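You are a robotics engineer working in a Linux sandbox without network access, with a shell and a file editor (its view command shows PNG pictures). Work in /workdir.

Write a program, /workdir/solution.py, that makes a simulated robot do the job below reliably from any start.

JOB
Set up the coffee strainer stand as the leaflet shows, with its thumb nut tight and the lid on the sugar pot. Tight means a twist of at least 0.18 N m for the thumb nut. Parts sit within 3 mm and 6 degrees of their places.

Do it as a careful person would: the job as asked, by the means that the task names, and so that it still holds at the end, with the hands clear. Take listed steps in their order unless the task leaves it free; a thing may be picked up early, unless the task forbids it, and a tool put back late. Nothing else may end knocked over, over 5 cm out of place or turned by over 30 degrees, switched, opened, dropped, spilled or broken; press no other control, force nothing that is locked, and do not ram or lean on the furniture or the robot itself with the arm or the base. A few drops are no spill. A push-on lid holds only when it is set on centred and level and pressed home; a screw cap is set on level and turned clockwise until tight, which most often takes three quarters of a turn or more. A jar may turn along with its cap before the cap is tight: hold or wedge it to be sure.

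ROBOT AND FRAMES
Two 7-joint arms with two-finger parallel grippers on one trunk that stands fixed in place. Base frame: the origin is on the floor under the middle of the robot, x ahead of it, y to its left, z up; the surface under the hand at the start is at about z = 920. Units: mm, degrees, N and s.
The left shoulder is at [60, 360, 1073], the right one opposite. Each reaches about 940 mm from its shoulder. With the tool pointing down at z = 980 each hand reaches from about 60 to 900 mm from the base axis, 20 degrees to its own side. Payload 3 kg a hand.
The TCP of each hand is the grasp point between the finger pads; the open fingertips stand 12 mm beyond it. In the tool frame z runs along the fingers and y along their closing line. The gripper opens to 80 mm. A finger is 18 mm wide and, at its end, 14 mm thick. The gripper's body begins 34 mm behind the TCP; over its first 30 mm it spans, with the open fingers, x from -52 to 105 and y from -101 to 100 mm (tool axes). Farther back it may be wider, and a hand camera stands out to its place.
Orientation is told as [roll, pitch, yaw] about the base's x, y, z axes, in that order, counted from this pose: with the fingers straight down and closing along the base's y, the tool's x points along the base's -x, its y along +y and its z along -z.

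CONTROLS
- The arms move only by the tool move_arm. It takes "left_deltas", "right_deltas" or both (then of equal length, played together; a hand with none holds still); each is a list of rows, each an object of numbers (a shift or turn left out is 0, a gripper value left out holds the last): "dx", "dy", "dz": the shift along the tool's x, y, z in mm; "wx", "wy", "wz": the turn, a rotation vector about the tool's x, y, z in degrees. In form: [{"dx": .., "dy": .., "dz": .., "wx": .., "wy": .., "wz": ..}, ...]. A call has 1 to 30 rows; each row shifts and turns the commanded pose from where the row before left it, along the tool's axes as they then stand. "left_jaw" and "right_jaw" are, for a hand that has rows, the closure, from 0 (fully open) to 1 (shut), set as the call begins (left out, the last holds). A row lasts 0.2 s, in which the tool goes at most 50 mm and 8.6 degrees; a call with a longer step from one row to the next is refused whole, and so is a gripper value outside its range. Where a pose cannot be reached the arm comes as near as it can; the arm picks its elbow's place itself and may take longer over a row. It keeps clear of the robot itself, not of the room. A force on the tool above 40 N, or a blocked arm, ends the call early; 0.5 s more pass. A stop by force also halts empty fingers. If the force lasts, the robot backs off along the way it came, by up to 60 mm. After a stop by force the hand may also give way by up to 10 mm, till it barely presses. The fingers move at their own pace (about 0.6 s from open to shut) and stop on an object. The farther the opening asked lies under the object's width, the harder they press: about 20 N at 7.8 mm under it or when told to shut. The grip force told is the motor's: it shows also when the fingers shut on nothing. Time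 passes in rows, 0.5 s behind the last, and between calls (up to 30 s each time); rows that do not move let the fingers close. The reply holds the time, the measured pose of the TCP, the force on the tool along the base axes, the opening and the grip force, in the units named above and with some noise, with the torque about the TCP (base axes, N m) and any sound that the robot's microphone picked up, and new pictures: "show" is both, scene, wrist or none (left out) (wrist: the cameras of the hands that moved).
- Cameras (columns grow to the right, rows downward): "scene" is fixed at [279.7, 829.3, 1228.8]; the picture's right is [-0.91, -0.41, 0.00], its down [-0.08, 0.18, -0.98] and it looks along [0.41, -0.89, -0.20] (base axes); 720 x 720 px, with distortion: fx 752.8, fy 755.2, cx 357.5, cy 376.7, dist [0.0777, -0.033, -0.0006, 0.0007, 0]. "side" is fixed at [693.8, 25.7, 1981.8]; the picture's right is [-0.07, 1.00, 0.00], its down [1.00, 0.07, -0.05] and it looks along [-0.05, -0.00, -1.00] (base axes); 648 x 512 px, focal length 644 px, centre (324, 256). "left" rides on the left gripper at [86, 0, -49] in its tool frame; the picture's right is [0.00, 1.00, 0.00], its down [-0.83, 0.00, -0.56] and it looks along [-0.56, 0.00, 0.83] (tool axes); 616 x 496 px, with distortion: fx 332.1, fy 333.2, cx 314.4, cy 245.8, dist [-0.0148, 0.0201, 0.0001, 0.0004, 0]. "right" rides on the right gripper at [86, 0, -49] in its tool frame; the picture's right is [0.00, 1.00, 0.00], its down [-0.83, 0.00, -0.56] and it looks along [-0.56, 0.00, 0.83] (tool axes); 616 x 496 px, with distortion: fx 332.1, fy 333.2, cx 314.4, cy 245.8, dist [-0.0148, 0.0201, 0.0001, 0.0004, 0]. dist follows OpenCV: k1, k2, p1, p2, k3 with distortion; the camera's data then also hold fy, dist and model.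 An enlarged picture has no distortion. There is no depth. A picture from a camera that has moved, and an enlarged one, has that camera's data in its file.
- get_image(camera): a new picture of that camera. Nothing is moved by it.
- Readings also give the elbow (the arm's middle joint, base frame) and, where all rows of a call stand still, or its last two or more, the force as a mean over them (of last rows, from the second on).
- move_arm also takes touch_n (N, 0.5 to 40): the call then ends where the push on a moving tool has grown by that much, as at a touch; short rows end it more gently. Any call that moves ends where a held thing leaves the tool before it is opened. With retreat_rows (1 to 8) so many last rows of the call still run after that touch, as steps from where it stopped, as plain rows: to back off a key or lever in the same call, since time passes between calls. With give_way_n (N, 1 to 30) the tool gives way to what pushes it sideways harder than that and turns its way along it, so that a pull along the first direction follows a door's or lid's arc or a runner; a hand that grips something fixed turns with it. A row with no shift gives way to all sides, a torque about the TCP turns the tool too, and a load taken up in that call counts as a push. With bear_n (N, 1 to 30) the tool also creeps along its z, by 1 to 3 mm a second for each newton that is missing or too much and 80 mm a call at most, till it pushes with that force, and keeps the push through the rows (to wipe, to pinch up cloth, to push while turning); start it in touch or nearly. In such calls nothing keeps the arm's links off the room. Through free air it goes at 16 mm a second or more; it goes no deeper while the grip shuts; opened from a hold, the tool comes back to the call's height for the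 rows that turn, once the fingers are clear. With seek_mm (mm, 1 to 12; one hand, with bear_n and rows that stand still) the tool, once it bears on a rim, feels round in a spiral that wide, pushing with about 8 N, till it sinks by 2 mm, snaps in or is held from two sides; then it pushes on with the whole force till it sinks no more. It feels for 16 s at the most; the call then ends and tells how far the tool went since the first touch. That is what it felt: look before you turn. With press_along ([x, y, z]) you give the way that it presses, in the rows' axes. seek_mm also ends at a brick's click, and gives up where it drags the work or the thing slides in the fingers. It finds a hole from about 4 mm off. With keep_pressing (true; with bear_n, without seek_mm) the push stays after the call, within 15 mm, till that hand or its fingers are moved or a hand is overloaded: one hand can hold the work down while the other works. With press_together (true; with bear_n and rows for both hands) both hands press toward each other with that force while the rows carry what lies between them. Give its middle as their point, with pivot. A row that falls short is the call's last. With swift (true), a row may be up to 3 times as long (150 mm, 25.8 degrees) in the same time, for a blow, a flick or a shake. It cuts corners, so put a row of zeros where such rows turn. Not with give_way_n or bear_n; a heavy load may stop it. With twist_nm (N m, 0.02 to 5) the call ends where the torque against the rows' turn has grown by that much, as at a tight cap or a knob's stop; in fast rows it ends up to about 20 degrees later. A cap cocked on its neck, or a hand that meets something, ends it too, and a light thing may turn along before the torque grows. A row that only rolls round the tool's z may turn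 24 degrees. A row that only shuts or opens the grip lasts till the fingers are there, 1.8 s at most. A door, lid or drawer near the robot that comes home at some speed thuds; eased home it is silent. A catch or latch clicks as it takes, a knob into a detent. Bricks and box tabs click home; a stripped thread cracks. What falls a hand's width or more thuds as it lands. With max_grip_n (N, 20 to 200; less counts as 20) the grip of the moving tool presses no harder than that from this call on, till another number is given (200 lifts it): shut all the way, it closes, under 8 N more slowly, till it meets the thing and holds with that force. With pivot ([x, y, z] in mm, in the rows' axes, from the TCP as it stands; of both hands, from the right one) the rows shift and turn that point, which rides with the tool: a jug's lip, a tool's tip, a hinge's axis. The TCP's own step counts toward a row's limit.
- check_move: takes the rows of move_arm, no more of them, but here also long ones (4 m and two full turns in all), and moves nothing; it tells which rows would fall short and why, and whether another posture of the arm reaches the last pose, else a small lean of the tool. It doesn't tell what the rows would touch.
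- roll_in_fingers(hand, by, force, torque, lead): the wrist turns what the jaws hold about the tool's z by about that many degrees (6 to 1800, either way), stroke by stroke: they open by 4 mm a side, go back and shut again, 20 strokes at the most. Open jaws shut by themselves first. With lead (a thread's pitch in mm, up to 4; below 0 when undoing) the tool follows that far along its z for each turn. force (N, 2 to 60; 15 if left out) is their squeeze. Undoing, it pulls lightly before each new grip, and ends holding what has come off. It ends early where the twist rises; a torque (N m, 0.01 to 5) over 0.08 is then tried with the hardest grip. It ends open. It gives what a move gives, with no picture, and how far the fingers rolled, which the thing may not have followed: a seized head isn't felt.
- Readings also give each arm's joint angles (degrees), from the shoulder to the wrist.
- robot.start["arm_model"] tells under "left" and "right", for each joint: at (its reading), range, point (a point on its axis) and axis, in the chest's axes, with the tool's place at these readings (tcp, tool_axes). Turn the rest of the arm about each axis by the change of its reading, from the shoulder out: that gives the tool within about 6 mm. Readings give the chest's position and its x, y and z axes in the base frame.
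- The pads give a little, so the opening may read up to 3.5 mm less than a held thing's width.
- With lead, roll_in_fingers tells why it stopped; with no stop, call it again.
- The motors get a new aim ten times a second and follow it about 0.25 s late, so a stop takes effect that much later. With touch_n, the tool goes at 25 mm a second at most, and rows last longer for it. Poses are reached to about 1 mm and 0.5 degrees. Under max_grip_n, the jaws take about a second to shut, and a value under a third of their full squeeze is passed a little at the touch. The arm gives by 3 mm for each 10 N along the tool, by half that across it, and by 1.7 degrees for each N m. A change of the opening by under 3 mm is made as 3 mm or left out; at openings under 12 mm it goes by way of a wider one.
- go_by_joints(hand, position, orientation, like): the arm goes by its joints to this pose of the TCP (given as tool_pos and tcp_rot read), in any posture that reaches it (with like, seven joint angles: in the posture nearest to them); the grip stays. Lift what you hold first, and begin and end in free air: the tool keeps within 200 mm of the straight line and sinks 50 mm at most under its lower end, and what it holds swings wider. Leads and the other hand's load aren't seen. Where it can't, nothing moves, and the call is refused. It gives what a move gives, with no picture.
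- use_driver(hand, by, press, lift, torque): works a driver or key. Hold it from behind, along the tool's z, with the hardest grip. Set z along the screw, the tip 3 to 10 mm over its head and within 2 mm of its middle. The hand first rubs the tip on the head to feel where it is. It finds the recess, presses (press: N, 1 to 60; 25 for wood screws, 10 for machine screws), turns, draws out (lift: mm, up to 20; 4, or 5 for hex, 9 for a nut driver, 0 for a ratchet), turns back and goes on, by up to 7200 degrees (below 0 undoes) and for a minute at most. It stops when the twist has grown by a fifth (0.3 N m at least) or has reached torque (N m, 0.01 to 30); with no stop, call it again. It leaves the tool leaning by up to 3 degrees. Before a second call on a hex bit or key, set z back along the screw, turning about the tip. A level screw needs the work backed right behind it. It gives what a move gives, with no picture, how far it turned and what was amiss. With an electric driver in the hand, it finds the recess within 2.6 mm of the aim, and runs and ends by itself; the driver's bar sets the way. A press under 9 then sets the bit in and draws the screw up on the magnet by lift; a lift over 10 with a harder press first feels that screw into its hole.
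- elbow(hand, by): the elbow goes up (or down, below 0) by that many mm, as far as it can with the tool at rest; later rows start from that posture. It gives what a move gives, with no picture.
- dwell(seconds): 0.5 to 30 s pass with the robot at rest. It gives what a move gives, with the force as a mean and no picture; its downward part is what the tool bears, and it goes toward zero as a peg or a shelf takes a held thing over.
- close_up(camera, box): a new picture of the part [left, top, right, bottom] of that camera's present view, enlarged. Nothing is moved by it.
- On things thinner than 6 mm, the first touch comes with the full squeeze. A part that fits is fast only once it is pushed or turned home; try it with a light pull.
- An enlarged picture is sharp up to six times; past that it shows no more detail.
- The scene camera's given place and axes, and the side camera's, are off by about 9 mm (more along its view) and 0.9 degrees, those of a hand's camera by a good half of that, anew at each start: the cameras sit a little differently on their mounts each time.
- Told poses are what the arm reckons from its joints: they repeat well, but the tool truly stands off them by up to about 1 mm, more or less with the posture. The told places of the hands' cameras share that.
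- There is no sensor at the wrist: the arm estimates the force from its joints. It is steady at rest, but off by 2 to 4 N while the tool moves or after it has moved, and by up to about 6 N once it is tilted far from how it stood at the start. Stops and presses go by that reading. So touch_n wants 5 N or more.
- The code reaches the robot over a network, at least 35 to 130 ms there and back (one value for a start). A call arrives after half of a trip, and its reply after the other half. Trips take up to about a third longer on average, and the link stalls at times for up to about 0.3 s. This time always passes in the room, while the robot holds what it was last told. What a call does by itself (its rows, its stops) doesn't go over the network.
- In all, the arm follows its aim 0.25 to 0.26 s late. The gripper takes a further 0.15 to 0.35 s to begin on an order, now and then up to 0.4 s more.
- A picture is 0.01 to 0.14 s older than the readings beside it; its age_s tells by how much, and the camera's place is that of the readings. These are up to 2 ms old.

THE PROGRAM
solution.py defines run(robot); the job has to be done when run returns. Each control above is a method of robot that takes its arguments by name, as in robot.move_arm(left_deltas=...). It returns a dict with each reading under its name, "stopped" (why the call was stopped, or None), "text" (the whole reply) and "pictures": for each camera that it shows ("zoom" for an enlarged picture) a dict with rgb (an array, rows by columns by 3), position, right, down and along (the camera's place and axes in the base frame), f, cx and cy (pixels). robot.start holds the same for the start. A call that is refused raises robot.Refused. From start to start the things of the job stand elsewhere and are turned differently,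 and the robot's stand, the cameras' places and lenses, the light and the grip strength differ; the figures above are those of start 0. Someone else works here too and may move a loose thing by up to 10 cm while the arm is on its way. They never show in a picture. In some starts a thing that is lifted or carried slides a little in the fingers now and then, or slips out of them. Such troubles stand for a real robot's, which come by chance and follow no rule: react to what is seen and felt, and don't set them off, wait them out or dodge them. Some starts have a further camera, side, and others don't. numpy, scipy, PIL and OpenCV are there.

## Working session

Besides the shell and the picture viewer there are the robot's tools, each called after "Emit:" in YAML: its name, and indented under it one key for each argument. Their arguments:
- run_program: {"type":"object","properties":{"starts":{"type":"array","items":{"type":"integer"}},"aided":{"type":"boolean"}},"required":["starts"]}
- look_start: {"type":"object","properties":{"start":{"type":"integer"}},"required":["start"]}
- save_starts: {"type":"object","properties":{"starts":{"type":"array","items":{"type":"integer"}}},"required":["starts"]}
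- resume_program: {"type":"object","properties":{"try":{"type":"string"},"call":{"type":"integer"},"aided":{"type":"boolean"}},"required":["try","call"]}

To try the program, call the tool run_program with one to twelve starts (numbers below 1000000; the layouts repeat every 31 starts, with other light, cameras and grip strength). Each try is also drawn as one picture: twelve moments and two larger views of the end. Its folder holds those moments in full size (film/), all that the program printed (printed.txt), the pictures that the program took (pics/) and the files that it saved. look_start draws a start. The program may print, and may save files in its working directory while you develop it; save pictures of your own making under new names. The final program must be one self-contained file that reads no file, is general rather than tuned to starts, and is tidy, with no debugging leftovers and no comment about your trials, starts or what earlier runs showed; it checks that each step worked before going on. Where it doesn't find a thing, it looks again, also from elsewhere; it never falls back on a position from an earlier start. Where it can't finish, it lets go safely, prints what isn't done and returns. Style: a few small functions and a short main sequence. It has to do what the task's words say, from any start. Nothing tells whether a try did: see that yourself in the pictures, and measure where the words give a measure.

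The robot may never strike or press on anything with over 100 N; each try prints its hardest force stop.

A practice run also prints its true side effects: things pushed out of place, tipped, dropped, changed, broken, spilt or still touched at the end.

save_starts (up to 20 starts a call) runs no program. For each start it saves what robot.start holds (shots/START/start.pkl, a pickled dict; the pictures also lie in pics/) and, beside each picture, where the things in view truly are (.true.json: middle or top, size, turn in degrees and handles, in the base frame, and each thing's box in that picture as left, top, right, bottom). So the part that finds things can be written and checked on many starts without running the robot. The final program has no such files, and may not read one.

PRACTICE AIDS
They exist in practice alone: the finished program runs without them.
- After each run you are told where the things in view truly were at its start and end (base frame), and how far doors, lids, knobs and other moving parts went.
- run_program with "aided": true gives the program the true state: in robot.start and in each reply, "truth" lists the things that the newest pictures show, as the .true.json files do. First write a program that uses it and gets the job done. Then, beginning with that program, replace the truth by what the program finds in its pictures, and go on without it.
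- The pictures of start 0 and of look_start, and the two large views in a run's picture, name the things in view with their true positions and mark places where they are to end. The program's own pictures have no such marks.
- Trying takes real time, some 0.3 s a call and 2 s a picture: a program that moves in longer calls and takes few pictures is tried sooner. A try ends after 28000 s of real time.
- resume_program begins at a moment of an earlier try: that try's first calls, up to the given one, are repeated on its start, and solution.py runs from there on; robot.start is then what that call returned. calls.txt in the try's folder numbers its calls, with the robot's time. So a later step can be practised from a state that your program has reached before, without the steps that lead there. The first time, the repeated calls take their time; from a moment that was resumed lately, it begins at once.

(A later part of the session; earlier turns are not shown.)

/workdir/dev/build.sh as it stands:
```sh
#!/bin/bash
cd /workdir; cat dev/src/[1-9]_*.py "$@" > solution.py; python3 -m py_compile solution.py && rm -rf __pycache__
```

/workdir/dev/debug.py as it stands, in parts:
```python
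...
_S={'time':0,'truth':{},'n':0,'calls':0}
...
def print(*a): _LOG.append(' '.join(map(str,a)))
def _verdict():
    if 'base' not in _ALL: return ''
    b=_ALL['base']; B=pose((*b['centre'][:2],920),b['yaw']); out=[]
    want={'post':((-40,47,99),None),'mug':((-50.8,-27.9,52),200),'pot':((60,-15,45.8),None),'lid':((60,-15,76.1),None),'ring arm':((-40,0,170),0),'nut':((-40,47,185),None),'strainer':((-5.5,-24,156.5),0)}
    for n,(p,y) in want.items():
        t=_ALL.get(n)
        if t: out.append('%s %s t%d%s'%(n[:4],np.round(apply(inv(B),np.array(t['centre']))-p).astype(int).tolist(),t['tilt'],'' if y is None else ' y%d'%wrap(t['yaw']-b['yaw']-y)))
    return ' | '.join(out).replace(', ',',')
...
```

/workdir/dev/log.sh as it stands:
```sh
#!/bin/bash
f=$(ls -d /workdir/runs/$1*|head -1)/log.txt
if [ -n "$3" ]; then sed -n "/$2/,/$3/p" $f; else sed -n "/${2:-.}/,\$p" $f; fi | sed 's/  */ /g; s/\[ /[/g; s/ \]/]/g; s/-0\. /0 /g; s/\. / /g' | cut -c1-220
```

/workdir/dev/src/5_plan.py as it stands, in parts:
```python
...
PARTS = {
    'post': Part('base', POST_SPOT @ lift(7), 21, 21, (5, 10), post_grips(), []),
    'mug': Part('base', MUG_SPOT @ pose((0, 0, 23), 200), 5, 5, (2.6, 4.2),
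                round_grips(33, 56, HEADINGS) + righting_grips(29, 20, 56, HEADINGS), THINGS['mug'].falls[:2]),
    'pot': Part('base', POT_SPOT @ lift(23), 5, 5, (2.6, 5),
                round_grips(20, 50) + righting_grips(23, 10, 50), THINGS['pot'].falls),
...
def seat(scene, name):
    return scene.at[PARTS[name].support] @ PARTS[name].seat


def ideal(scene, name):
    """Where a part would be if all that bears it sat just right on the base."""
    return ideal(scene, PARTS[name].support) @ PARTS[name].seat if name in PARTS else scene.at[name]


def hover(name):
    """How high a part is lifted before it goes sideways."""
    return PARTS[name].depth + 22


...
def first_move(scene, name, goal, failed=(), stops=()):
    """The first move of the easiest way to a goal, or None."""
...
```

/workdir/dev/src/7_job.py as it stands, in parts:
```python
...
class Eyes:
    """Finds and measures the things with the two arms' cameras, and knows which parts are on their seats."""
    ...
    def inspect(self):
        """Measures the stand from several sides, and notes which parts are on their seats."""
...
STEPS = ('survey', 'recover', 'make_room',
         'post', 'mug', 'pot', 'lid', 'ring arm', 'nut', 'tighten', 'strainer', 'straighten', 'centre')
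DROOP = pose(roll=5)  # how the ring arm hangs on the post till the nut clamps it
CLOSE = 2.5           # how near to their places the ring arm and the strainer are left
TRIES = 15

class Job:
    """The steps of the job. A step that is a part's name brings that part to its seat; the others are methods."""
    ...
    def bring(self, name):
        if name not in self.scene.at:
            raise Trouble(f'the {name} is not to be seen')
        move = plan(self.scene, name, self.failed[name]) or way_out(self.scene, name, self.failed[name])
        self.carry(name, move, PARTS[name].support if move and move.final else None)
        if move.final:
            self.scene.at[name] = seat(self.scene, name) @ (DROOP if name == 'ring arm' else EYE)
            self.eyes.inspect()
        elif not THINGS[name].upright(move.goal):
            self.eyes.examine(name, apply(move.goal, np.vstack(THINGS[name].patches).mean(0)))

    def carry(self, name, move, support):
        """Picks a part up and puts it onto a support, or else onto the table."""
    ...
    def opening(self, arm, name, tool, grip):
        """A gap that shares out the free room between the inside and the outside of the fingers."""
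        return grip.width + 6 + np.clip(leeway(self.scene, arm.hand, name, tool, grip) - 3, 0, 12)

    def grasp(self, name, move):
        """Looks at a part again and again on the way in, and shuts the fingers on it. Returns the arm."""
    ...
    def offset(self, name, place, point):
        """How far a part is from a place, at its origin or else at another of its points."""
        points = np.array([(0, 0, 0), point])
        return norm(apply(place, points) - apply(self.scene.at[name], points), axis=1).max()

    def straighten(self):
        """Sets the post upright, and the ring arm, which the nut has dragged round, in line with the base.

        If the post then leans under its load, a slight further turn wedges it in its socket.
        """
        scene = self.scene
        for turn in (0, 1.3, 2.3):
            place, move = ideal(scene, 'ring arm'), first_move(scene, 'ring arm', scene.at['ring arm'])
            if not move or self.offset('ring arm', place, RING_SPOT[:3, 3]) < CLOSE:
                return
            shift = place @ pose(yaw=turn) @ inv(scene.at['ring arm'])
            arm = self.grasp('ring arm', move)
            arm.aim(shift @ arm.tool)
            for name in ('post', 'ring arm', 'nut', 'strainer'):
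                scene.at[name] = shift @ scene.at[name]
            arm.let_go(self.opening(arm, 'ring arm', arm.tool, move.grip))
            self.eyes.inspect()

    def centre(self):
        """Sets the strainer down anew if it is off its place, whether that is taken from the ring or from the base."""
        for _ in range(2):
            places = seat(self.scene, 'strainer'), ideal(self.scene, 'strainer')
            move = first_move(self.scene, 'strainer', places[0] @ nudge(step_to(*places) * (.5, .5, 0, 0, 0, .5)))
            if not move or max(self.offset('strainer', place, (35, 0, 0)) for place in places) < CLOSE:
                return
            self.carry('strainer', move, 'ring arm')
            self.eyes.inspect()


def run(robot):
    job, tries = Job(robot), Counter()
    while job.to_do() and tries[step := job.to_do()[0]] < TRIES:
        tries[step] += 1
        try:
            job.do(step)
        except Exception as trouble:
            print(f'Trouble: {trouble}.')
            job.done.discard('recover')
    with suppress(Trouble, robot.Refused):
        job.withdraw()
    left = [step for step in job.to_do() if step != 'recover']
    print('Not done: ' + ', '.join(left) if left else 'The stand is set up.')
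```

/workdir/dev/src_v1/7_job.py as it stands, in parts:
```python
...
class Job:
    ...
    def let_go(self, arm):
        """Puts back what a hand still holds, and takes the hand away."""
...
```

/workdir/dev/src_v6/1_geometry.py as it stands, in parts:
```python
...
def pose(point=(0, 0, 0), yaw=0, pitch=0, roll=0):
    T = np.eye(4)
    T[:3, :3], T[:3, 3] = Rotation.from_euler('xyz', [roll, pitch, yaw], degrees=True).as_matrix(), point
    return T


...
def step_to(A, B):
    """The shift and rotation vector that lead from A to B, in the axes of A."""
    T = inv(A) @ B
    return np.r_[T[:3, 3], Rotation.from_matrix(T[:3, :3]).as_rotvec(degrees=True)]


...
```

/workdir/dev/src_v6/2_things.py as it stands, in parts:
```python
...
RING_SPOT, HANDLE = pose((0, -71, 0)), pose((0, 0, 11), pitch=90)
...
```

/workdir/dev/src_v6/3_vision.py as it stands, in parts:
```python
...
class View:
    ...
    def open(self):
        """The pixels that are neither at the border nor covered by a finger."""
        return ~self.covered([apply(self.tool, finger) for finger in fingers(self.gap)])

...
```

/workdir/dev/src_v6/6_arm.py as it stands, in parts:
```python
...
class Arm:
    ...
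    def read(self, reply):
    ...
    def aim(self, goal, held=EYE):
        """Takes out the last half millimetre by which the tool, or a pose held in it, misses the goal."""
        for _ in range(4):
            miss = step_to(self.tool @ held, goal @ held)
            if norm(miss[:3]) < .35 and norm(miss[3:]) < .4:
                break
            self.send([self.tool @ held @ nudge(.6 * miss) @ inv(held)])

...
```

```bash
cd /workdir; cat > dev/x_cent.py <<'EOF'
_RESUME=('040_start80',562,lambda job:None)
_ce=Job.centre
def _c2(s):
    global CLOSE
    _ce(s); _b.print('natural',_verdict()[-110:])
    CLOSE=0
    for _ in range(3): _ce(s)
    CLOSE=2.5
Job.centre=_c2
_in3=Eyes.inspect
def _i4(s):
    _in3(s); sc=s.scene
    _b.print(_S['calls'],'seen vs ring',step_to(seat(sc,'strainer'),sc.at['strainer'])[[0,1,5]],'vs base',step_to(ideal(sc,'strainer'),sc.at['strainer'])[[0,1,5]],'truth',_verdict().split('| ring')[1])
Eyes.inspect=_i4
EOF
dev/build.sh dev/debug.py dev/x_cent.py
```

```text
(no output)
```

Emit:
resume_program:
  try: "040_start80"
  call: 562
  aided: true

```text
start 80: the program ran to its end; ended at 1300 s after 215 calls; force stops 0; side effects: none; picture: runs/062_start80/film.png
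truly, at the start (base frame, mm): soapstone base middle [726.0, 10.0, 934.0], turned -88.0 degrees; square post middle [586.0, -10.0, 931.0], turned 110.0 degrees; enamel mug middle [552.0, 188.0, 949.0], turned -134.0 degrees; sugar pot middle [441.0, 22.0, 943.0], turned 10.0 degrees; sugar pot lid middle [438.0, -158.0, 934.0], turned 34.0 degrees; ring arm middle [685.0, 256.0, 927.0], turned 173.0 degrees; coffee strainer middle [727.0, -207.0, 970.0], turned -52.0 degrees; thumb nut middle [457.0, 111.0, 928.0], turned -54.0 degrees; drip beaker middle [706.0, -180.0, 955.0], turned -92.0 degrees
truly, at the end (base frame, mm): soapstone base middle [726.0, 10.0, 934.0], turned -88.0 degrees; square post middle [769.0, 52.0, 1019.0], turned 92.0 degrees; enamel mug middle [697.0, 60.0, 972.0], turned 111.0 degrees; sugar pot middle [713.0, -50.0, 966.0], turned -54.0 degrees; sugar pot lid middle [712.0, -50.0, 996.0], turned 178.0 degrees; ring arm middle [721.0, 50.0, 1089.0], turned -88.0 degrees; coffee strainer middle [700.0, 15.0, 1075.0], turned -88.0 degrees; thumb nut middle [767.0, 52.0, 1105.0], turned -163.0 degrees
594 seen vs ring [0.2 1.4 0.8] vs base [-0.  -1.  -0.1] truth  [0,-3,-1] t1 y-1 | nut [-1,-4,0] t1 | stra [0,-1,-2] t1 y0
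natural ] t0 y-1 | pot [0,0,0] t0 | lid [-1,-1,0] t0 | ring [0,-3,-1] t1 y-1 | nut [-1,-4,0] t1 | stra [0,-1,-2] t1 y0
622 seen vs ring [-0.7  1.3  0.7] vs base [-0.8 -1.7 -0. ] truth  [0,-3,-1] t1 y-1 | nut [-1,-4,0] t1 | stra [-1,-2,-2] t1 y0
654 seen vs ring [-0.   1.3  0.2] vs base [-0.  -2.2 -0.3] truth  [0,-4,-1] t1 y0 | nut [-1,-5,0] t1 | stra [0,-2,-2] t1 y0
686 seen vs ring [-0.4  1.5  0.3] vs base [-0.3 -2.  -0.2] truth  [0,-4,-1] t1 y0 | nut [-1,-5,0] t1 | stra [0,-2,-2] t1 y0
715 seen vs ring [-0.4  1.4  0.1] vs base [-0.  -2.3 -0.3] truth  [0,-4,-1] t2 y0 | nut [-1,-5,0] t2 | stra [0,-2,-2] t2 y0
746 seen vs ring [ 0.   1.4 -0.4] vs base [ 0.5 -2.2 -0.7] truth  [0,-4,-1] t1 y0 | nut [-1,-5,0] t1 | stra [0,-2,-2] t1 y-1
776 seen vs ring [-0.4  1.4 -0.1] vs base [ 0.1 -2.5 -0.5] truth  [0,-4,-1] t2 y0 | nut [-1,-5,0] t2 | stra [0,-2,-2] t2 y0

post [0,-3,0] t2 | mug [0,1,0] t0 y-1 | pot [0,0,0] t0 | lid [-1,-1,0] t0 | ring [0,-4,-1] t2 y0 | nut [-1,-5,0] t2 | stra [0,-2,-2] t2 y0 cpu 23 s, 63 pictures
```

```bash
cd /workdir; python3 - <<'EOF'
def edit(p,pairs):
    s=open(p).read()
    for o,n in pairs:
        assert s.count(o)==1,(s.count(o),o)
        s=s.replace(o,n)
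    open(p,'w').write(s)
s=open('dev/src/5_plan.py').read()
edit('dev/src/5_plan.py',[(s[s.index('def ideal('):s.index('def hover(')],'')])
s=open('dev/src/7_job.py').read()
old=s[s.index('    def straighten(self):'):s.index('def run(robot):')]
edit('dev/src/7_job.py',[
(old,'''    def centre(self):
        """Sets the strainer down anew while it sits off the middle of its ring."""
        for _ in range(2):
            place = seat(self.scene, 'strainer')
            move = first_move(self.scene, 'strainer', place)
            if not move or self.offset('strainer', place, (35, 0, 0)) < 1.7:
                return
            self.carry('strainer', move, 'ring arm')
            self.eyes.inspect()

    def straighten(self):
        """Sets the post upright, and the ring arm, which the nut has dragged round, in line with the base.

        If the post then leans under its load, a slight further turn wedges it in its socket.
        """
        scene = self.scene
        for turn, limit in (0, 1.6), (1.3, 2.4), (2.3, 2.6):
            place = seat(scene, 'post') @ PARTS['ring arm'].seat
            move = first_move(scene, 'ring arm', scene.at['ring arm'])
            if not move or self.offset('ring arm', place, RING_SPOT[:3, 3]) < limit:
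                return
            shift = place @ pose(yaw=turn) @ inv(scene.at['ring arm'])
            arm = self.grasp('ring arm', move)
            arm.aim(shift @ arm.tool)
            for name in ('post', 'ring arm', 'nut', 'strainer'):
                scene.at[name] = shift @ scene.at[name]
            arm.let_go(self.opening(arm, 'ring arm', arm.tool, move.grip))
            self.eyes.inspect()


'''),
("'straighten', 'centre')\n","'centre', 'straighten')\n"),
("CLOSE = 2.5           # how near to their places the ring arm and the strainer are left\n",""),
('''        if move.final:
''','''        if move.final:
            self.done -= {'centre', 'straighten'}
'''),
])
EOF
awk 'length>120' dev/src/*; dev/build.sh dev/debug.py
```

```text
(no output)
```

Emit:
run_program:
  starts: [112,117,116,76,105,80,99,45,59,120,100,110]
  aided: true

```text
start 112: the program ran to its end; ended at 1140 s after 634 calls; force stops 0; side effects: none; picture: runs/063_start112/film.png
truly, at the start (base frame, mm): soapstone base middle [748.0, 89.0, 934.0], turned -106.0 degrees; square post middle [618.0, 74.0, 931.0], turned 90.0 degrees; enamel mug middle [489.0, 152.0, 949.0], turned -141.0 degrees; sugar pot middle [473.0, -107.0, 943.0], turned 92.0 degrees; sugar pot lid middle [646.0, -165.0, 934.0], turned -76.0 degrees; ring arm middle [699.0, 311.0, 927.0], turned 68.0 degrees; coffee strainer middle [775.0, -138.0, 970.0], turned -30.0 degrees; thumb nut middle [529.0, 52.0, 928.0], turned 144.0 degrees; drip beaker middle [745.0, -121.0, 955.0], turned -70.0 degrees
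truly, at the end (base frame, mm): soapstone base middle [748.0, 89.0, 934.0], turned -107.0 degrees; square post middle [804.0, 114.0, 1019.0], turned 75.0 degrees; enamel mug middle [736.0, 147.0, 972.0], turned 92.0 degrees; sugar pot middle [717.0, 37.0, 966.0], turned -59.0 degrees; sugar pot lid middle [716.0, 38.0, 996.0], turned -32.0 degrees; ring arm middle [759.0, 127.0, 1090.0], turned -106.0 degrees; coffee strainer middle [727.0, 101.0, 1076.0], turned -105.0 degrees; thumb nut middle [804.0, 114.0, 1105.0], turned 66.0 degrees

[117] pot slipped ; pot v43 e1 t0/0 | twist 0.37 | [513] right arm finds no clear way
post [0,-1,0] t0 | mug [-1,-1,0] t0 y-1 | pot [-1,1,0] t0 | lid [-2,-1,0] t0 | ring [0,-1,0] t0 y1 | nut [0,-1,0] t0 | stra [0,0,0] t0 y2 cpu 118 s, 134 pictures

start 117: the program ran to its end; ended at 914 s after 459 calls; force stops 0; side effects: none; picture: runs/063_start117/film.png
truly, at the start (base frame, mm): soapstone base middle [691.0, 5.0, 934.0], turned -91.0 degrees; square post middle [538.0, -26.0, 931.0], turned 85.0 degrees; enamel mug middle [610.0, 183.0, 949.0], turned -167.0 degrees; sugar pot middle [460.0, -8.0, 943.0], turned -124.0 degrees; sugar pot lid middle [544.0, -190.0, 934.0], turned -85.0 degrees; ring arm middle [739.0, 254.0, 927.0], turned 164.0 degrees; coffee strainer middle [698.0, -218.0, 970.0], turned -73.0 degrees; thumb nut middle [525.0, 160.0, 928.0], turned 40.0 degrees; drip beaker middle [688.0, -185.0, 955.0], turned -113.0 degrees
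truly, at the end (base frame, mm): soapstone base middle [691.0, 5.0, 934.0], turned -91.0 degrees; square post middle [739.0, 45.0, 1019.0], turned -90.0 degrees; enamel mug middle [665.0, 57.0, 972.0], turned 108.0 degrees; sugar pot middle [674.0, -55.0, 966.0], turned 161.0 degrees; sugar pot lid middle [674.0, -54.0, 996.0], turned 154.0 degrees; ring arm middle [692.0, 45.0, 1090.0], turned -91.0 degrees; coffee strainer middle [667.0, 12.0, 1076.0], turned -91.0 degrees; thumb nut middle [739.0, 45.0, 1105.0], turned -91.0 degrees

twist 0.40
post [-1,0,0] t0 | mug [-1,1,0] t0 y-1 | pot [0,-1,0] t0 | lid [-1,-1,0] t0 | ring [0,0,0] t0 y0 | nut [-1,0,0] t0 | stra [-1,0,0] t0 y0 cpu 95 s, 101 pictures

start 116: the program ran to its end; ended at 824 s after 459 calls; force stops 0; side effects: none; picture: runs/063_start116/film.png
truly, at the start (base frame, mm): soapstone base middle [720.0, 17.0, 934.0], turned -83.0 degrees; square post middle [587.0, -23.0, 931.0], turned 89.0 degrees; enamel mug middle [618.0, 262.0, 949.0], turned -66.0 degrees; sugar pot middle [588.0, -322.0, 943.0], turned -97.0 degrees; sugar pot lid middle [451.0, -139.0, 934.0], turned -142.0 degrees; ring arm middle [741.0, 249.0, 927.0], turned -8.0 degrees; coffee strainer middle [722.0, -216.0, 970.0], turned -54.0 degrees; thumb nut middle [506.0, -72.0, 928.0], turned -176.0 degrees; drip beaker middle [702.0, -188.0, 955.0], turned -94.0 degrees
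truly, at the end (base frame, mm): soapstone base middle [720.0, 17.0, 934.0], turned -83.0 degrees; square post middle [761.0, 62.0, 1019.0], turned -82.0 degrees; enamel mug middle [687.0, 65.0, 972.0], turned 115.0 degrees; sugar pot middle [712.0, -44.0, 966.0], turned -165.0 degrees; sugar pot lid middle [712.0, -44.0, 996.0], turned -35.0 degrees; ring arm middle [715.0, 56.0, 1090.0], turned -82.0 degrees; coffee strainer middle [695.0, 18.0, 1076.0], turned -82.0 degrees; thumb nut middle [761.0, 62.0, 1105.0], turned 119.0 degrees

twist 0.53
post [0,-1,0] t0 | mug [-1,1,0] t0 y-2 | pot [0,0,0] t0 | lid [0,0,0] t0 | ring [1,0,0] t0 y1 | nut [0,-1,0] t0 | stra [1,-1,0] t0 y1 cpu 87 s, 101 pictures

start 76: the program ran to its end; ended at 924 s after 505 calls; force stops 0; side effects: none; picture: runs/063_start76/film.png
truly, at the start (base frame, mm): soapstone base middle [729.0, 96.0, 934.0], turned -99.0 degrees; square post middle [618.0, 74.0, 931.0], turned 90.0 degrees; enamel mug middle [546.0, 19.0, 949.0], turned -116.0 degrees; sugar pot middle [594.0, -208.0, 943.0], turned -154.0 degrees; sugar pot lid middle [647.0, -70.0, 934.0], turned 177.0 degrees; ring arm middle [762.0, 325.0, 927.0], turned -107.0 degrees; coffee strainer middle [768.0, -142.0, 970.0], turned -38.0 degrees; thumb nut middle [620.0, 314.0, 928.0], turned 57.0 degrees; drip beaker middle [741.0, -120.0, 955.0], turned -78.0 degrees
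truly, at the end (base frame, mm): soapstone base middle [729.0, 96.0, 934.0], turned -99.0 degrees; square post middle [781.0, 128.0, 1019.0], turned -98.0 degrees; enamel mug middle [710.0, 150.0, 972.0], turned 100.0 degrees; sugar pot middle [706.0, 39.0, 966.0], turned 32.0 degrees; sugar pot lid middle [706.0, 39.0, 996.0], turned -176.0 degrees; ring arm middle [734.0, 135.0, 1090.0], turned -99.0 degrees; coffee strainer middle [706.0, 105.0, 1076.0], turned -99.0 degrees; thumb nut middle [780.0, 128.0, 1105.0], turned 143.0 degrees

twist 0.29
post [0,-1,0] t0 | mug [0,1,0] t0 y-1 | pot [0,1,0] t0 | lid [0,1,0] t0 | ring [1,-1,0] t0 y0 | nut [0,-2,0] t0 | stra [0,0,0] t0 y0 cpu 92 s, 107 pictures

start 105: the program ran to its end; ended at 934 s after 535 calls; force stops 0; side effects: none; picture: runs/063_start105/film.png
truly, at the start (base frame, mm): soapstone base middle [780.0, 25.0, 934.0], turned -84.0 degrees; square post middle [656.0, 34.0, 931.0], turned 94.0 degrees; enamel mug middle [706.0, 338.0, 949.0], turned 64.0 degrees; sugar pot middle [568.0, -77.0, 943.0], turned -118.0 degrees; sugar pot lid middle [617.0, -249.0, 934.0], turned -121.0 degrees; ring arm middle [814.0, 281.0, 927.0], turned 173.0 degrees; coffee strainer middle [733.0, -200.0, 970.0], turned -77.0 degrees; thumb nut middle [677.0, 218.0, 928.0], turned 12.0 degrees; drip beaker middle [725.0, -166.0, 955.0], turned -117.0 degrees
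truly, at the end (base frame, mm): soapstone base middle [780.0, 25.0, 934.0], turned -84.0 degrees; square post middle [822.0, 69.0, 1019.0], turned 8.0 degrees; enamel mug middle [747.0, 72.0, 972.0], turned 116.0 degrees; sugar pot middle [771.0, -36.0, 966.0], turned 98.0 degrees; sugar pot lid middle [771.0, -36.0, 996.0], turned 20.0 degrees; ring arm middle [775.0, 65.0, 1090.0], turned -85.0 degrees; coffee strainer middle [755.0, 28.0, 1076.0], turned -85.0 degrees; thumb nut middle [822.0, 69.0, 1105.0], turned 73.0 degrees

twist 0.31
post [1,-1,0] t0 | mug [1,0,0] t0 y0 | pot [0,0,0] t0 | lid [0,0,0] t0 | ring [0,-1,0] t0 y-1 | nut [1,-1,0] t0 | stra [0,-1,0] t0 y-1 cpu 91 s, 101 pictures

start 80: the program ran to its end; ended at 1026 s after 567 calls; force stops 0; side effects: none; picture: runs/063_start80/film.png
truly, at the start (base frame, mm): soapstone base middle [726.0, 10.0, 934.0], turned -88.0 degrees; square post middle [586.0, -10.0, 931.0], turned 110.0 degrees; enamel mug middle [552.0, 188.0, 949.0], turned -134.0 degrees; sugar pot middle [441.0, 22.0, 943.0], turned 10.0 degrees; sugar pot lid middle [438.0, -158.0, 934.0], turned 34.0 degrees; ring arm middle [685.0, 256.0, 927.0], turned 173.0 degrees; coffee strainer middle [727.0, -207.0, 970.0], turned -52.0 degrees; thumb nut middle [457.0, 111.0, 928.0], turned -54.0 degrees; drip beaker middle [706.0, -180.0, 955.0], turned -92.0 degrees
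truly, at the end (base frame, mm): soapstone base middle [726.0, 10.0, 934.0], turned -88.0 degrees; square post middle [771.0, 52.0, 1019.0], turned -88.0 degrees; enamel mug middle [696.0, 61.0, 972.0], turned 111.0 degrees; sugar pot middle [713.0, -49.0, 966.0], turned -62.0 degrees; sugar pot lid middle [713.0, -49.0, 996.0], turned 171.0 degrees; ring arm middle [724.0, 50.0, 1090.0], turned -88.0 degrees; coffee strainer middle [702.0, 15.0, 1076.0], turned -88.0 degrees; thumb nut middle [771.0, 52.0, 1105.0], turned -158.0 degrees

[33] post is not where; post v18 e1 t90/90 | twist 0.30
post [0,-1,0] t0 | mug [-1,0,0] t0 y-1 | pot [-1,0,0] t0 | lid [-1,0,0] t0 | ring [0,-1,0] t0 y0 | nut [0,-1,0] t0 | stra [0,0,0] t0 y0 cpu 106 s, 116 pictures

start 99: the program ran to its end; ended at 925 s after 523 calls; force stops 0; side effects: none; picture: runs/063_start99/film.png
truly, at the start (base frame, mm): soapstone base middle [738.0, 57.0, 934.0], turned -101.0 degrees; square post middle [614.0, 35.0, 931.0], turned 89.0 degrees; enamel mug middle [496.0, 84.0, 949.0], turned 106.0 degrees; sugar pot middle [636.0, -157.0, 943.0], turned -80.0 degrees; sugar pot lid middle [583.0, -287.0, 934.0], turned -94.0 degrees; ring arm middle [515.0, 239.0, 927.0], turned 103.0 degrees; coffee strainer middle [783.0, -162.0, 970.0], turned -59.0 degrees; thumb nut middle [725.0, 211.0, 928.0], turned 97.0 degrees; drip beaker middle [765.0, -132.0, 955.0], turned -99.0 degrees
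truly, at the end (base frame, mm): soapstone base middle [738.0, 57.0, 934.0], turned -101.0 degrees; square post middle [791.0, 88.0, 1019.0], turned -10.0 degrees; enamel mug middle [721.0, 112.0, 972.0], turned 99.0 degrees; sugar pot middle [712.0, 1.0, 966.0], turned 134.0 degrees; sugar pot lid middle [712.0, 1.0, 996.0], turned 16.0 degrees; ring arm middle [744.0, 97.0, 1089.0], turned -101.0 degrees; coffee strainer middle [714.0, 67.0, 1076.0], turned -100.0 degrees; thumb nut middle [790.0, 88.0, 1105.0], turned 163.0 degrees

twist 0.41
post [-1,-1,0] t1 | mug [0,1,0] t0 y0 | pot [0,0,0] t0 | lid [0,0,0] t0 | ring [0,-2,-1] t1 y0 | nut [0,-2,0] t1 | stra [0,-1,0] t1 y1 cpu 84 s, 102 pictures

start 45: the program ran to its end; ended at 995 s after 569 calls; force stops 0; side effects: none; picture: runs/063_start45/film.png
truly, at the start (base frame, mm): soapstone base middle [729.0, 96.0, 934.0], turned -99.0 degrees; square post middle [618.0, 74.0, 931.0], turned 90.0 degrees; enamel mug middle [546.0, 19.0, 949.0], turned -116.0 degrees; sugar pot middle [594.0, -208.0, 943.0], turned -154.0 degrees; sugar pot lid middle [647.0, -70.0, 934.0], turned 177.0 degrees; ring arm middle [762.0, 325.0, 927.0], turned -107.0 degrees; coffee strainer middle [768.0, -142.0, 970.0], turned -38.0 degrees; thumb nut middle [620.0, 314.0, 928.0], turned 57.0 degrees; drip beaker middle [741.0, -120.0, 955.0], turned -78.0 degrees; coffee stand leaflet middle [980.0, 56.0, 1053.0], turned -89.0 degrees
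truly, at the end (base frame, mm): soapstone base middle [729.0, 96.0, 934.0], turned -99.0 degrees; square post middle [781.0, 128.0, 1019.0], turned -99.0 degrees; enamel mug middle [710.0, 151.0, 972.0], turned 100.0 degrees; sugar pot middle [705.0, 39.0, 966.0], turned -103.0 degrees; sugar pot lid middle [706.0, 39.0, 996.0], turned -176.0 degrees; ring arm middle [734.0, 135.0, 1090.0], turned -99.0 degrees; coffee strainer middle [706.0, 105.0, 1076.0], turned -98.0 degrees; thumb nut middle [780.0, 128.0, 1105.0], turned 141.0 degrees

twist 0.62
post [0,-1,0] t0 | mug [-1,1,0] t0 y-1 | pot [0,0,0] t0 | lid [0,1,0] t0 | ring [1,-1,0] t0 y0 | nut [0,-2,0] t0 | stra [0,0,0] t0 y1 cpu 103 s, 132 pictures

start 59: the program ran to its end; ended at 1327 s after 738 calls; force stops 0; side effects: none; picture: runs/063_start59/film.png
truly, at the start (base frame, mm): soapstone base middle [808.0, 131.0, 934.0], turned -97.0 degrees; square post middle [689.0, 89.0, 931.0], turned 91.0 degrees; enamel mug middle [693.0, 330.0, 949.0], turned 70.0 degrees; sugar pot middle [711.0, -188.0, 943.0], turned 144.0 degrees; sugar pot lid middle [608.0, -129.0, 934.0], turned -98.0 degrees; ring arm middle [856.0, 353.0, 927.0], turned -171.0 degrees; coffee strainer middle [859.0, -120.0, 970.0], turned -68.0 degrees; thumb nut middle [557.0, 284.0, 928.0], turned 164.0 degrees; drip beaker middle [847.0, -88.0, 955.0], turned -108.0 degrees
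truly, at the end (base frame, mm): soapstone base middle [808.0, 131.0, 934.0], turned -97.0 degrees; square post middle [860.0, 165.0, 1019.0], turned -6.0 degrees; enamel mug middle [787.0, 186.0, 972.0], turned 103.0 degrees; sugar pot middle [786.0, 73.0, 966.0], turned -148.0 degrees; sugar pot lid middle [786.0, 73.0, 996.0], turned -105.0 degrees; ring arm middle [813.0, 171.0, 1090.0], turned -98.0 degrees; coffee strainer middle [785.0, 140.0, 1076.0], turned -98.0 degrees; thumb nut middle [860.0, 165.0, 1105.0], turned 57.0 degrees

[120] mug slipped ; mug v43 e1 t0/0 | [318] nut slipped ; nut v103 e1 t0/0 | [366] nut slipped ; nut v119 e1 t0/0 | twist 0.28
post [0,0,0] t0 | mug [-1,0,0] t0 y0 | pot [0,0,0] t0 | lid [0,0,0] t0 | ring [0,0,0] t0 y-1 | nut [0,0,0] t0 | stra [-1,0,0] t0 y-1 cpu 178 s, 167 pictures

start 120: the program ran to its end; ended at 1251 s after 632 calls; force stops 0; side effects: none; picture: runs/063_start120/film.png
truly, at the start (base frame, mm): soapstone base middle [700.0, 21.0, 934.0], turned -87.0 degrees; square post middle [554.0, 70.0, 931.0], turned 88.0 degrees; enamel mug middle [526.0, 341.0, 949.0], turned 170.0 degrees; sugar pot middle [573.0, -293.0, 943.0], turned 71.0 degrees; sugar pot lid middle [492.0, -78.0, 934.0], turned -108.0 degrees; ring arm middle [727.0, 233.0, 927.0], turned 162.0 degrees; coffee strainer middle [718.0, -228.0, 970.0], turned -81.0 degrees; thumb nut middle [721.0, 355.0, 928.0], turned 61.0 degrees; drip beaker middle [713.0, -194.0, 955.0], turned -121.0 degrees; coffee stand leaflet middle [944.0, 129.0, 1053.0], turned -91.0 degrees
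truly, at the end (base frame, mm): soapstone base middle [700.0, 21.0, 934.0], turned -88.0 degrees; square post middle [745.0, 63.0, 1019.0], turned -87.0 degrees; enamel mug middle [671.0, 70.0, 972.0], turned 112.0 degrees; sugar pot middle [687.0, -39.0, 966.0], turned 0.0 degrees; sugar pot lid middle [687.0, -38.0, 996.0], turned 59.0 degrees; ring arm middle [697.0, 60.0, 1090.0], turned -88.0 degrees; coffee strainer middle [674.0, 25.0, 1076.0], turned -88.0 degrees; thumb nut middle [744.0, 63.0, 1105.0], turned -30.0 degrees

[88] mug slipped ; mug v34 e1 t0/0 | [331] nut slipped ; nut v107 e1 t0/0 | twist 0.56
post [0,-1,0] t1 | mug [1,1,0] t0 y0 | pot [0,0,0] t0 | lid [-1,0,0] t0 | ring [1,-2,0] t1 y0 | nut [0,-2,0] t1 | stra [1,-2,0] t1 y0 cpu 165 s, 164 pictures

start 100: the program ran to its end; ended at 854 s after 449 calls; force stops 0; side effects: none; picture: runs/063_start100/film.png
truly, at the start (base frame, mm): soapstone base middle [722.0, 11.0, 934.0], turned -83.0 degrees; square post middle [564.0, 23.0, 931.0], turned 75.0 degrees; enamel mug middle [526.0, 346.0, 949.0], turned -113.0 degrees; sugar pot middle [557.0, -295.0, 943.0], turned 144.0 degrees; sugar pot lid middle [438.0, -101.0, 934.0], turned -65.0 degrees; ring arm middle [641.0, 244.0, 927.0], turned -165.0 degrees; coffee strainer middle [694.0, -217.0, 970.0], turned -54.0 degrees; thumb nut middle [461.0, 37.0, 928.0], turned -118.0 degrees; drip beaker middle [673.0, -189.0, 955.0], turned -94.0 degrees
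truly, at the end (base frame, mm): soapstone base middle [722.0, 11.0, 934.0], turned -83.0 degrees; square post middle [764.0, 56.0, 1019.0], turned -82.0 degrees; enamel mug middle [688.0, 58.0, 972.0], turned 116.0 degrees; sugar pot middle [714.0, -50.0, 966.0], turned 75.0 degrees; sugar pot lid middle [715.0, -50.0, 996.0], turned 32.0 degrees; ring arm middle [717.0, 50.0, 1090.0], turned -83.0 degrees; coffee strainer middle [698.0, 14.0, 1076.0], turned -83.0 degrees; thumb nut middle [764.0, 56.0, 1105.0], turned 167.0 degrees

twist 0.43
post [0,0,0] t0 | mug [0,0,0] t0 y-1 | pot [0,0,0] t0 | lid [0,1,0] t0 | ring [1,0,0] t0 y0 | nut [0,0,0] t0 | stra [0,1,0] t0 y0 cpu 106 s, 101 pictures

start 110: the program ran to its end; ended at 1525 s after 756 calls; force stops 0; side effects: none; picture: runs/063_start110/film.png
truly, at the start (base frame, mm): soapstone base middle [749.0, 86.0, 934.0], turned -85.0 degrees; square post middle [599.0, 112.0, 931.0], turned 91.0 degrees; enamel mug middle [644.0, 284.0, 949.0], turned -27.0 degrees; sugar pot middle [508.0, -90.0, 943.0], turned 86.0 degrees; sugar pot lid middle [782.0, -290.0, 934.0], turned 41.0 degrees; ring arm middle [799.0, 299.0, 927.0], turned 161.0 degrees; coffee strainer middle [684.0, -125.0, 970.0], turned -40.0 degrees; thumb nut middle [551.0, -4.0, 928.0], turned 71.0 degrees; drip beaker middle [657.0, -103.0, 955.0], turned -80.0 degrees
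truly, at the end (base frame, mm): soapstone base middle [750.0, 86.0, 934.0], turned -85.0 degrees; square post middle [793.0, 130.0, 1019.0], turned -85.0 degrees; enamel mug middle [717.0, 135.0, 972.0], turned 114.0 degrees; sugar pot middle [739.0, 24.0, 966.0], turned -82.0 degrees; sugar pot lid middle [739.0, 23.0, 996.0], turned 106.0 degrees; ring arm middle [746.0, 125.0, 1090.0], turned -85.0 degrees; coffee strainer middle [725.0, 89.0, 1076.0], turned -85.0 degrees; thumb nut middle [792.0, 129.0, 1105.0], turned 117.0 degrees

[82] mug is not where | [226] ring arm is not where; ring v75 e1 t0/0 | [297] ring arm is not where | [333] ring arm slipped ; ring v110 e1 t0/0 | [418] nut slipped ; nut v137 e1 t90/90 | [452] nut is not where; nut v149 e1 t89/90; nut v164 e2 t0/0 | twist 0.34
post [0,0,0] t0 | mug [-1,-1,0] t0 y-1 | pot [1,-1,0] t0 | lid [2,-1,0] t0 | ring [1,-1,0] t0 y0 | nut [1,-1,0] t0 | stra [0,-1,0] t0 y0 cpu 244 s, 200 pictures
```

```bash
cd /workdir; dev/log.sh 063_start112 'do strainer' 'do centre' | cut -c1-200 | head -50; grep -c 'do centre' runs/063*/log.txt | head -0; for f in runs/063*/log.txt; do echo $f $(sed -n '/do centre/,/do straighten/p' $f | grep -c '\] carry') $(sed -n '/do straighten/,$p' $f | grep -c ' inspect'); done; grep -l "no clear way" runs/*/log.txt
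```

```text
[890 s, call 495] do strainer
[890 s, call 495] carry ('strainer', 'right', 'ring arm', 2.88, [-17.0, 7.0, 61.0], [265.0, 7.0, 61.0], [736.0, 137.0, 1096.0])
 v97 strainer [0.77] at [746 -120.1 989.8] moved [0.2 0.9 -0.1 0 0 -0.1] err [0.9 0.7 -0.7] tilt 0 0
 v98 strainer [0.81] at [746 -119.7 989.6] moved [0.1 0.4 -0.3 0 0 0.2] err [1 1.2 -0.9] tilt 0 0
 v99 strainer [0.86] at [745.9 -120.3 989.3] moved [-0.1 -0.6 -0.2 0 0 0.] err [0.8 0.6 -1.2] tilt 0 0
 v100 strainer [0.88] at [746.3 -119.8 989.2] moved [0.4 0.4 -0.1 0 0 0.] err [1.3 1 -1.3] tilt 0 0
 aim 4 [0 -0.2 0.1] q [-29.3, 48.7, 49.2, 88.1, 37.1, 41.7, -2.4]
 v101 strainer [0.85] at [746.4 -119.2 1069.2] moved [-0.2 0.5 -0.1 0 0.1 -0.2] err [1.2 1.6 -1.3] tilt 0 0
 !! [914 s, call 513] the right arm finds no clear way
Trouble: the right arm finds no clear way.
[914 s, call 513] do recover
 unwind
 v108* base [0.77] at [747.5 89.4 920.1] moved [-0.3 -0.3 0.3 0 0 -0.] err [-0.5 0.4 0.1] tilt 0 0
 v108* post [0.85] at [803.8 114.5 927.] moved [-0.2 0.1 -0.1 0 0 -0.] err [0.1 -0.2 -0.] tilt 1 1
 v108* mug [0.67, 0.67, 0.67] at [736.4 135.6 943.3] moved [0 0 0.2 -0.1 0 -0.] err [0 -0.3 0.2] tilt 0 0
 v108* lid [0.75, 0.74, 0.74] at [715.5 37.7 982.5] moved [0 0.2 0.8 0.1 0 -0.] err [-0.4 -0.3 1.] tilt 0 0
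 v108* ring arm [0.77] at [802.9 114.9 1082.9] moved [0.1 -0.1 0 0 0 -0.1] err [0.2 0.5 -0.5] tilt 1 1
 v108* nut [0.67, 0.67, 0.66] at [802.3 115.4 1097.1] moved [0 0.1 0 0.4 0.3 -0.] err [-0.6 0.4 0.1] tilt 1 1
 inspect {'post': [0.1, 0.5], 'mug': [1.1, 1.6], 'pot': [0.0, 0.0], 'lid': [1.6, 0.2], 'ring arm': [0.4, 1.4], 'nut': [0.3, 1.5]} 6
[981 s, call 540] do strainer
[981 s, call 540] carry ('strainer', 'right', 'ring arm', 3.1, [158.0, -13.0, -31.0], [80.0, -13.0, -31.0], [735.0, 137.0, 1096.0])
 v109 strainer [0.8] at [745.2 -120.9 989.3] moved [-1.1 -1.1 0 0 0 0.1] err [0.2 1 -1.2] tilt 0 0
 v110 strainer [0.86] at [745.6 -121.3 989.4] moved [0.4 -0.4 0.1 0 0 0.1] err [0.6 0.7 -1.1] tilt 0 0
 v111 strainer [0.85] at [745.7 -121 989.4] moved [0.1 0.3 0.1 0 0 -0.] err [0.7 1 -1.1] tilt 0 0
 v112 strainer [0.79] at [745.4 -121.2 989.7] moved [-0.3 -0.2 0.3 0 0 -0.] err [0.4 0.8 -0.8] tilt 0 0
 aim 4 [0.7 -0.3 -0.2] q [6.2, 41.4, 4.1, 71.8, 33.1, 64.6, -159.2]
 v113 strainer [0.77] at [745.8 -122.4 1070.4] moved [0.1 0.1 0.5 0.2 0.2 0.1] err [0.7 -0.4 -0.2] tilt 0 0
 v114 strainer [0.8] at [735.4 137.5 1176.6] moved [0.7 0.1 -0.4 -0.5 0.1 -0.4] err [0.6 -0.5 -0.7] tilt 1 1
 v114 ring arm [0.86] at [803.7 114.9 1082.7] moved [0.8 0 -0.3 0 0 0.1] err [0.9 0.4 -0.7] tilt 1 1
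[1013 s, call 560] put 
 v115 strainer [0.79] at [736.5 136.8 1109.2] moved [0.5 -0.2 0.3 0.3 -0.3 -0.1] err [1 -0.1 -0.3] tilt 1 1
 v115 ring arm [0.89] at [804.1 114.9 1082.5] moved [0.4 0 -0.3 0 0 -0.1] err [1.4 0.5 -0.9] tilt 1 1
 aim 2 [-0.1 -0.1 -0.1] q [50.4, 29.2, -18.7, 82.9, -7.5, 39.4, -35.5]
 v116 strainer [0.82] at [736.2 136.9 1095.6] moved [0.4 -0.1 0 0 -0.1 -0.2] err [1.7 -0.9 -0.] tilt 1 1
 call 575 STOP ['left hand out of reach, approached as far as the arm can: row 10 (row 10: joint 1 at its end (1 is at the shoulder); short by 10.0 mm and 5.0 degrees)'] [651.2, 27.0, 1204.3] [1.5, -0
 v119* base [0.81] at [747.6 89.5 919.9] moved [0.2 0.1 -0.2 0 0 0.] err [-0.4 0.5 -0.1] tilt 0 0
 v119* post [0.87] at [804.1 114.5 926.8] moved [0.1 -0.1 -0.1 0 -0.5 -0.4] err [-0.4 0 -0.2] tilt 1 1
 v119* mug [0.65, 0.61, 0.59] at [736.3 135.6 943.1] moved [-0.2 -0.1 0.2 0 0.1 0.3] err [0 -0.3 0.] tilt 0 0
 v119* lid [0.69, 0.69, 0.68] at [716.1 37.8 981.6] moved [0.4 0 0 0.1 0.2 -0.] err [0.2 -0.2 0.1] tilt 0 0
 v119* ring arm [0.76] at [802.4 115.7 1082.7] moved [-0.6 0.5 0.5 -0.1 -0.2 0.7] err [0.5 0.8 0.1] tilt 1 1
 v119* nut [0.69, 0.69, 0.69] at [801.4 115.6 1096.9] moved [0.3 0 0 -0.3 -0.1 0.] err [0.5 0.6 -0.1] tilt 1 1
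 v119* strainer [0.74, 0.73, 0.73] at [735.2 137.8 1095.2] moved [-1.3 0.8 -0.6 -0.2 -0.4 0.9] err [0.3 0.7 -0.1] tilt 1 1
 inspect {'post': [0.1, 1.1], 'mug': [0.9, 1.3], 'pot': [0.0, 0.0], 'lid': [1.5, 0.3], 'ring arm': [0.9, 0.5], 'nut': [0.2, 1.9], 'strainer': [1.1, 0.3]} 7
[1041 s, call 576] do centre
runs/063_start100/log.txt 0 1
runs/063_start105/log.txt 0 1
runs/063_start110/log.txt 0 1
runs/063_start112/log.txt 0 2
runs/063_start116/log.txt 0 1
runs/063_start117/log.txt 0 1
runs/063_start120/log.txt 2 1
runs/063_start45/log.txt 0 4
runs/063_start59/log.txt 0 1
runs/063_start76/log.txt 0 1
runs/063_start80/log.txt 0 1
runs/063_start99/log.txt 0 1
runs/030_start51/log.txt
runs/040_start81/log.txt
runs/063_start112/log.txt
```

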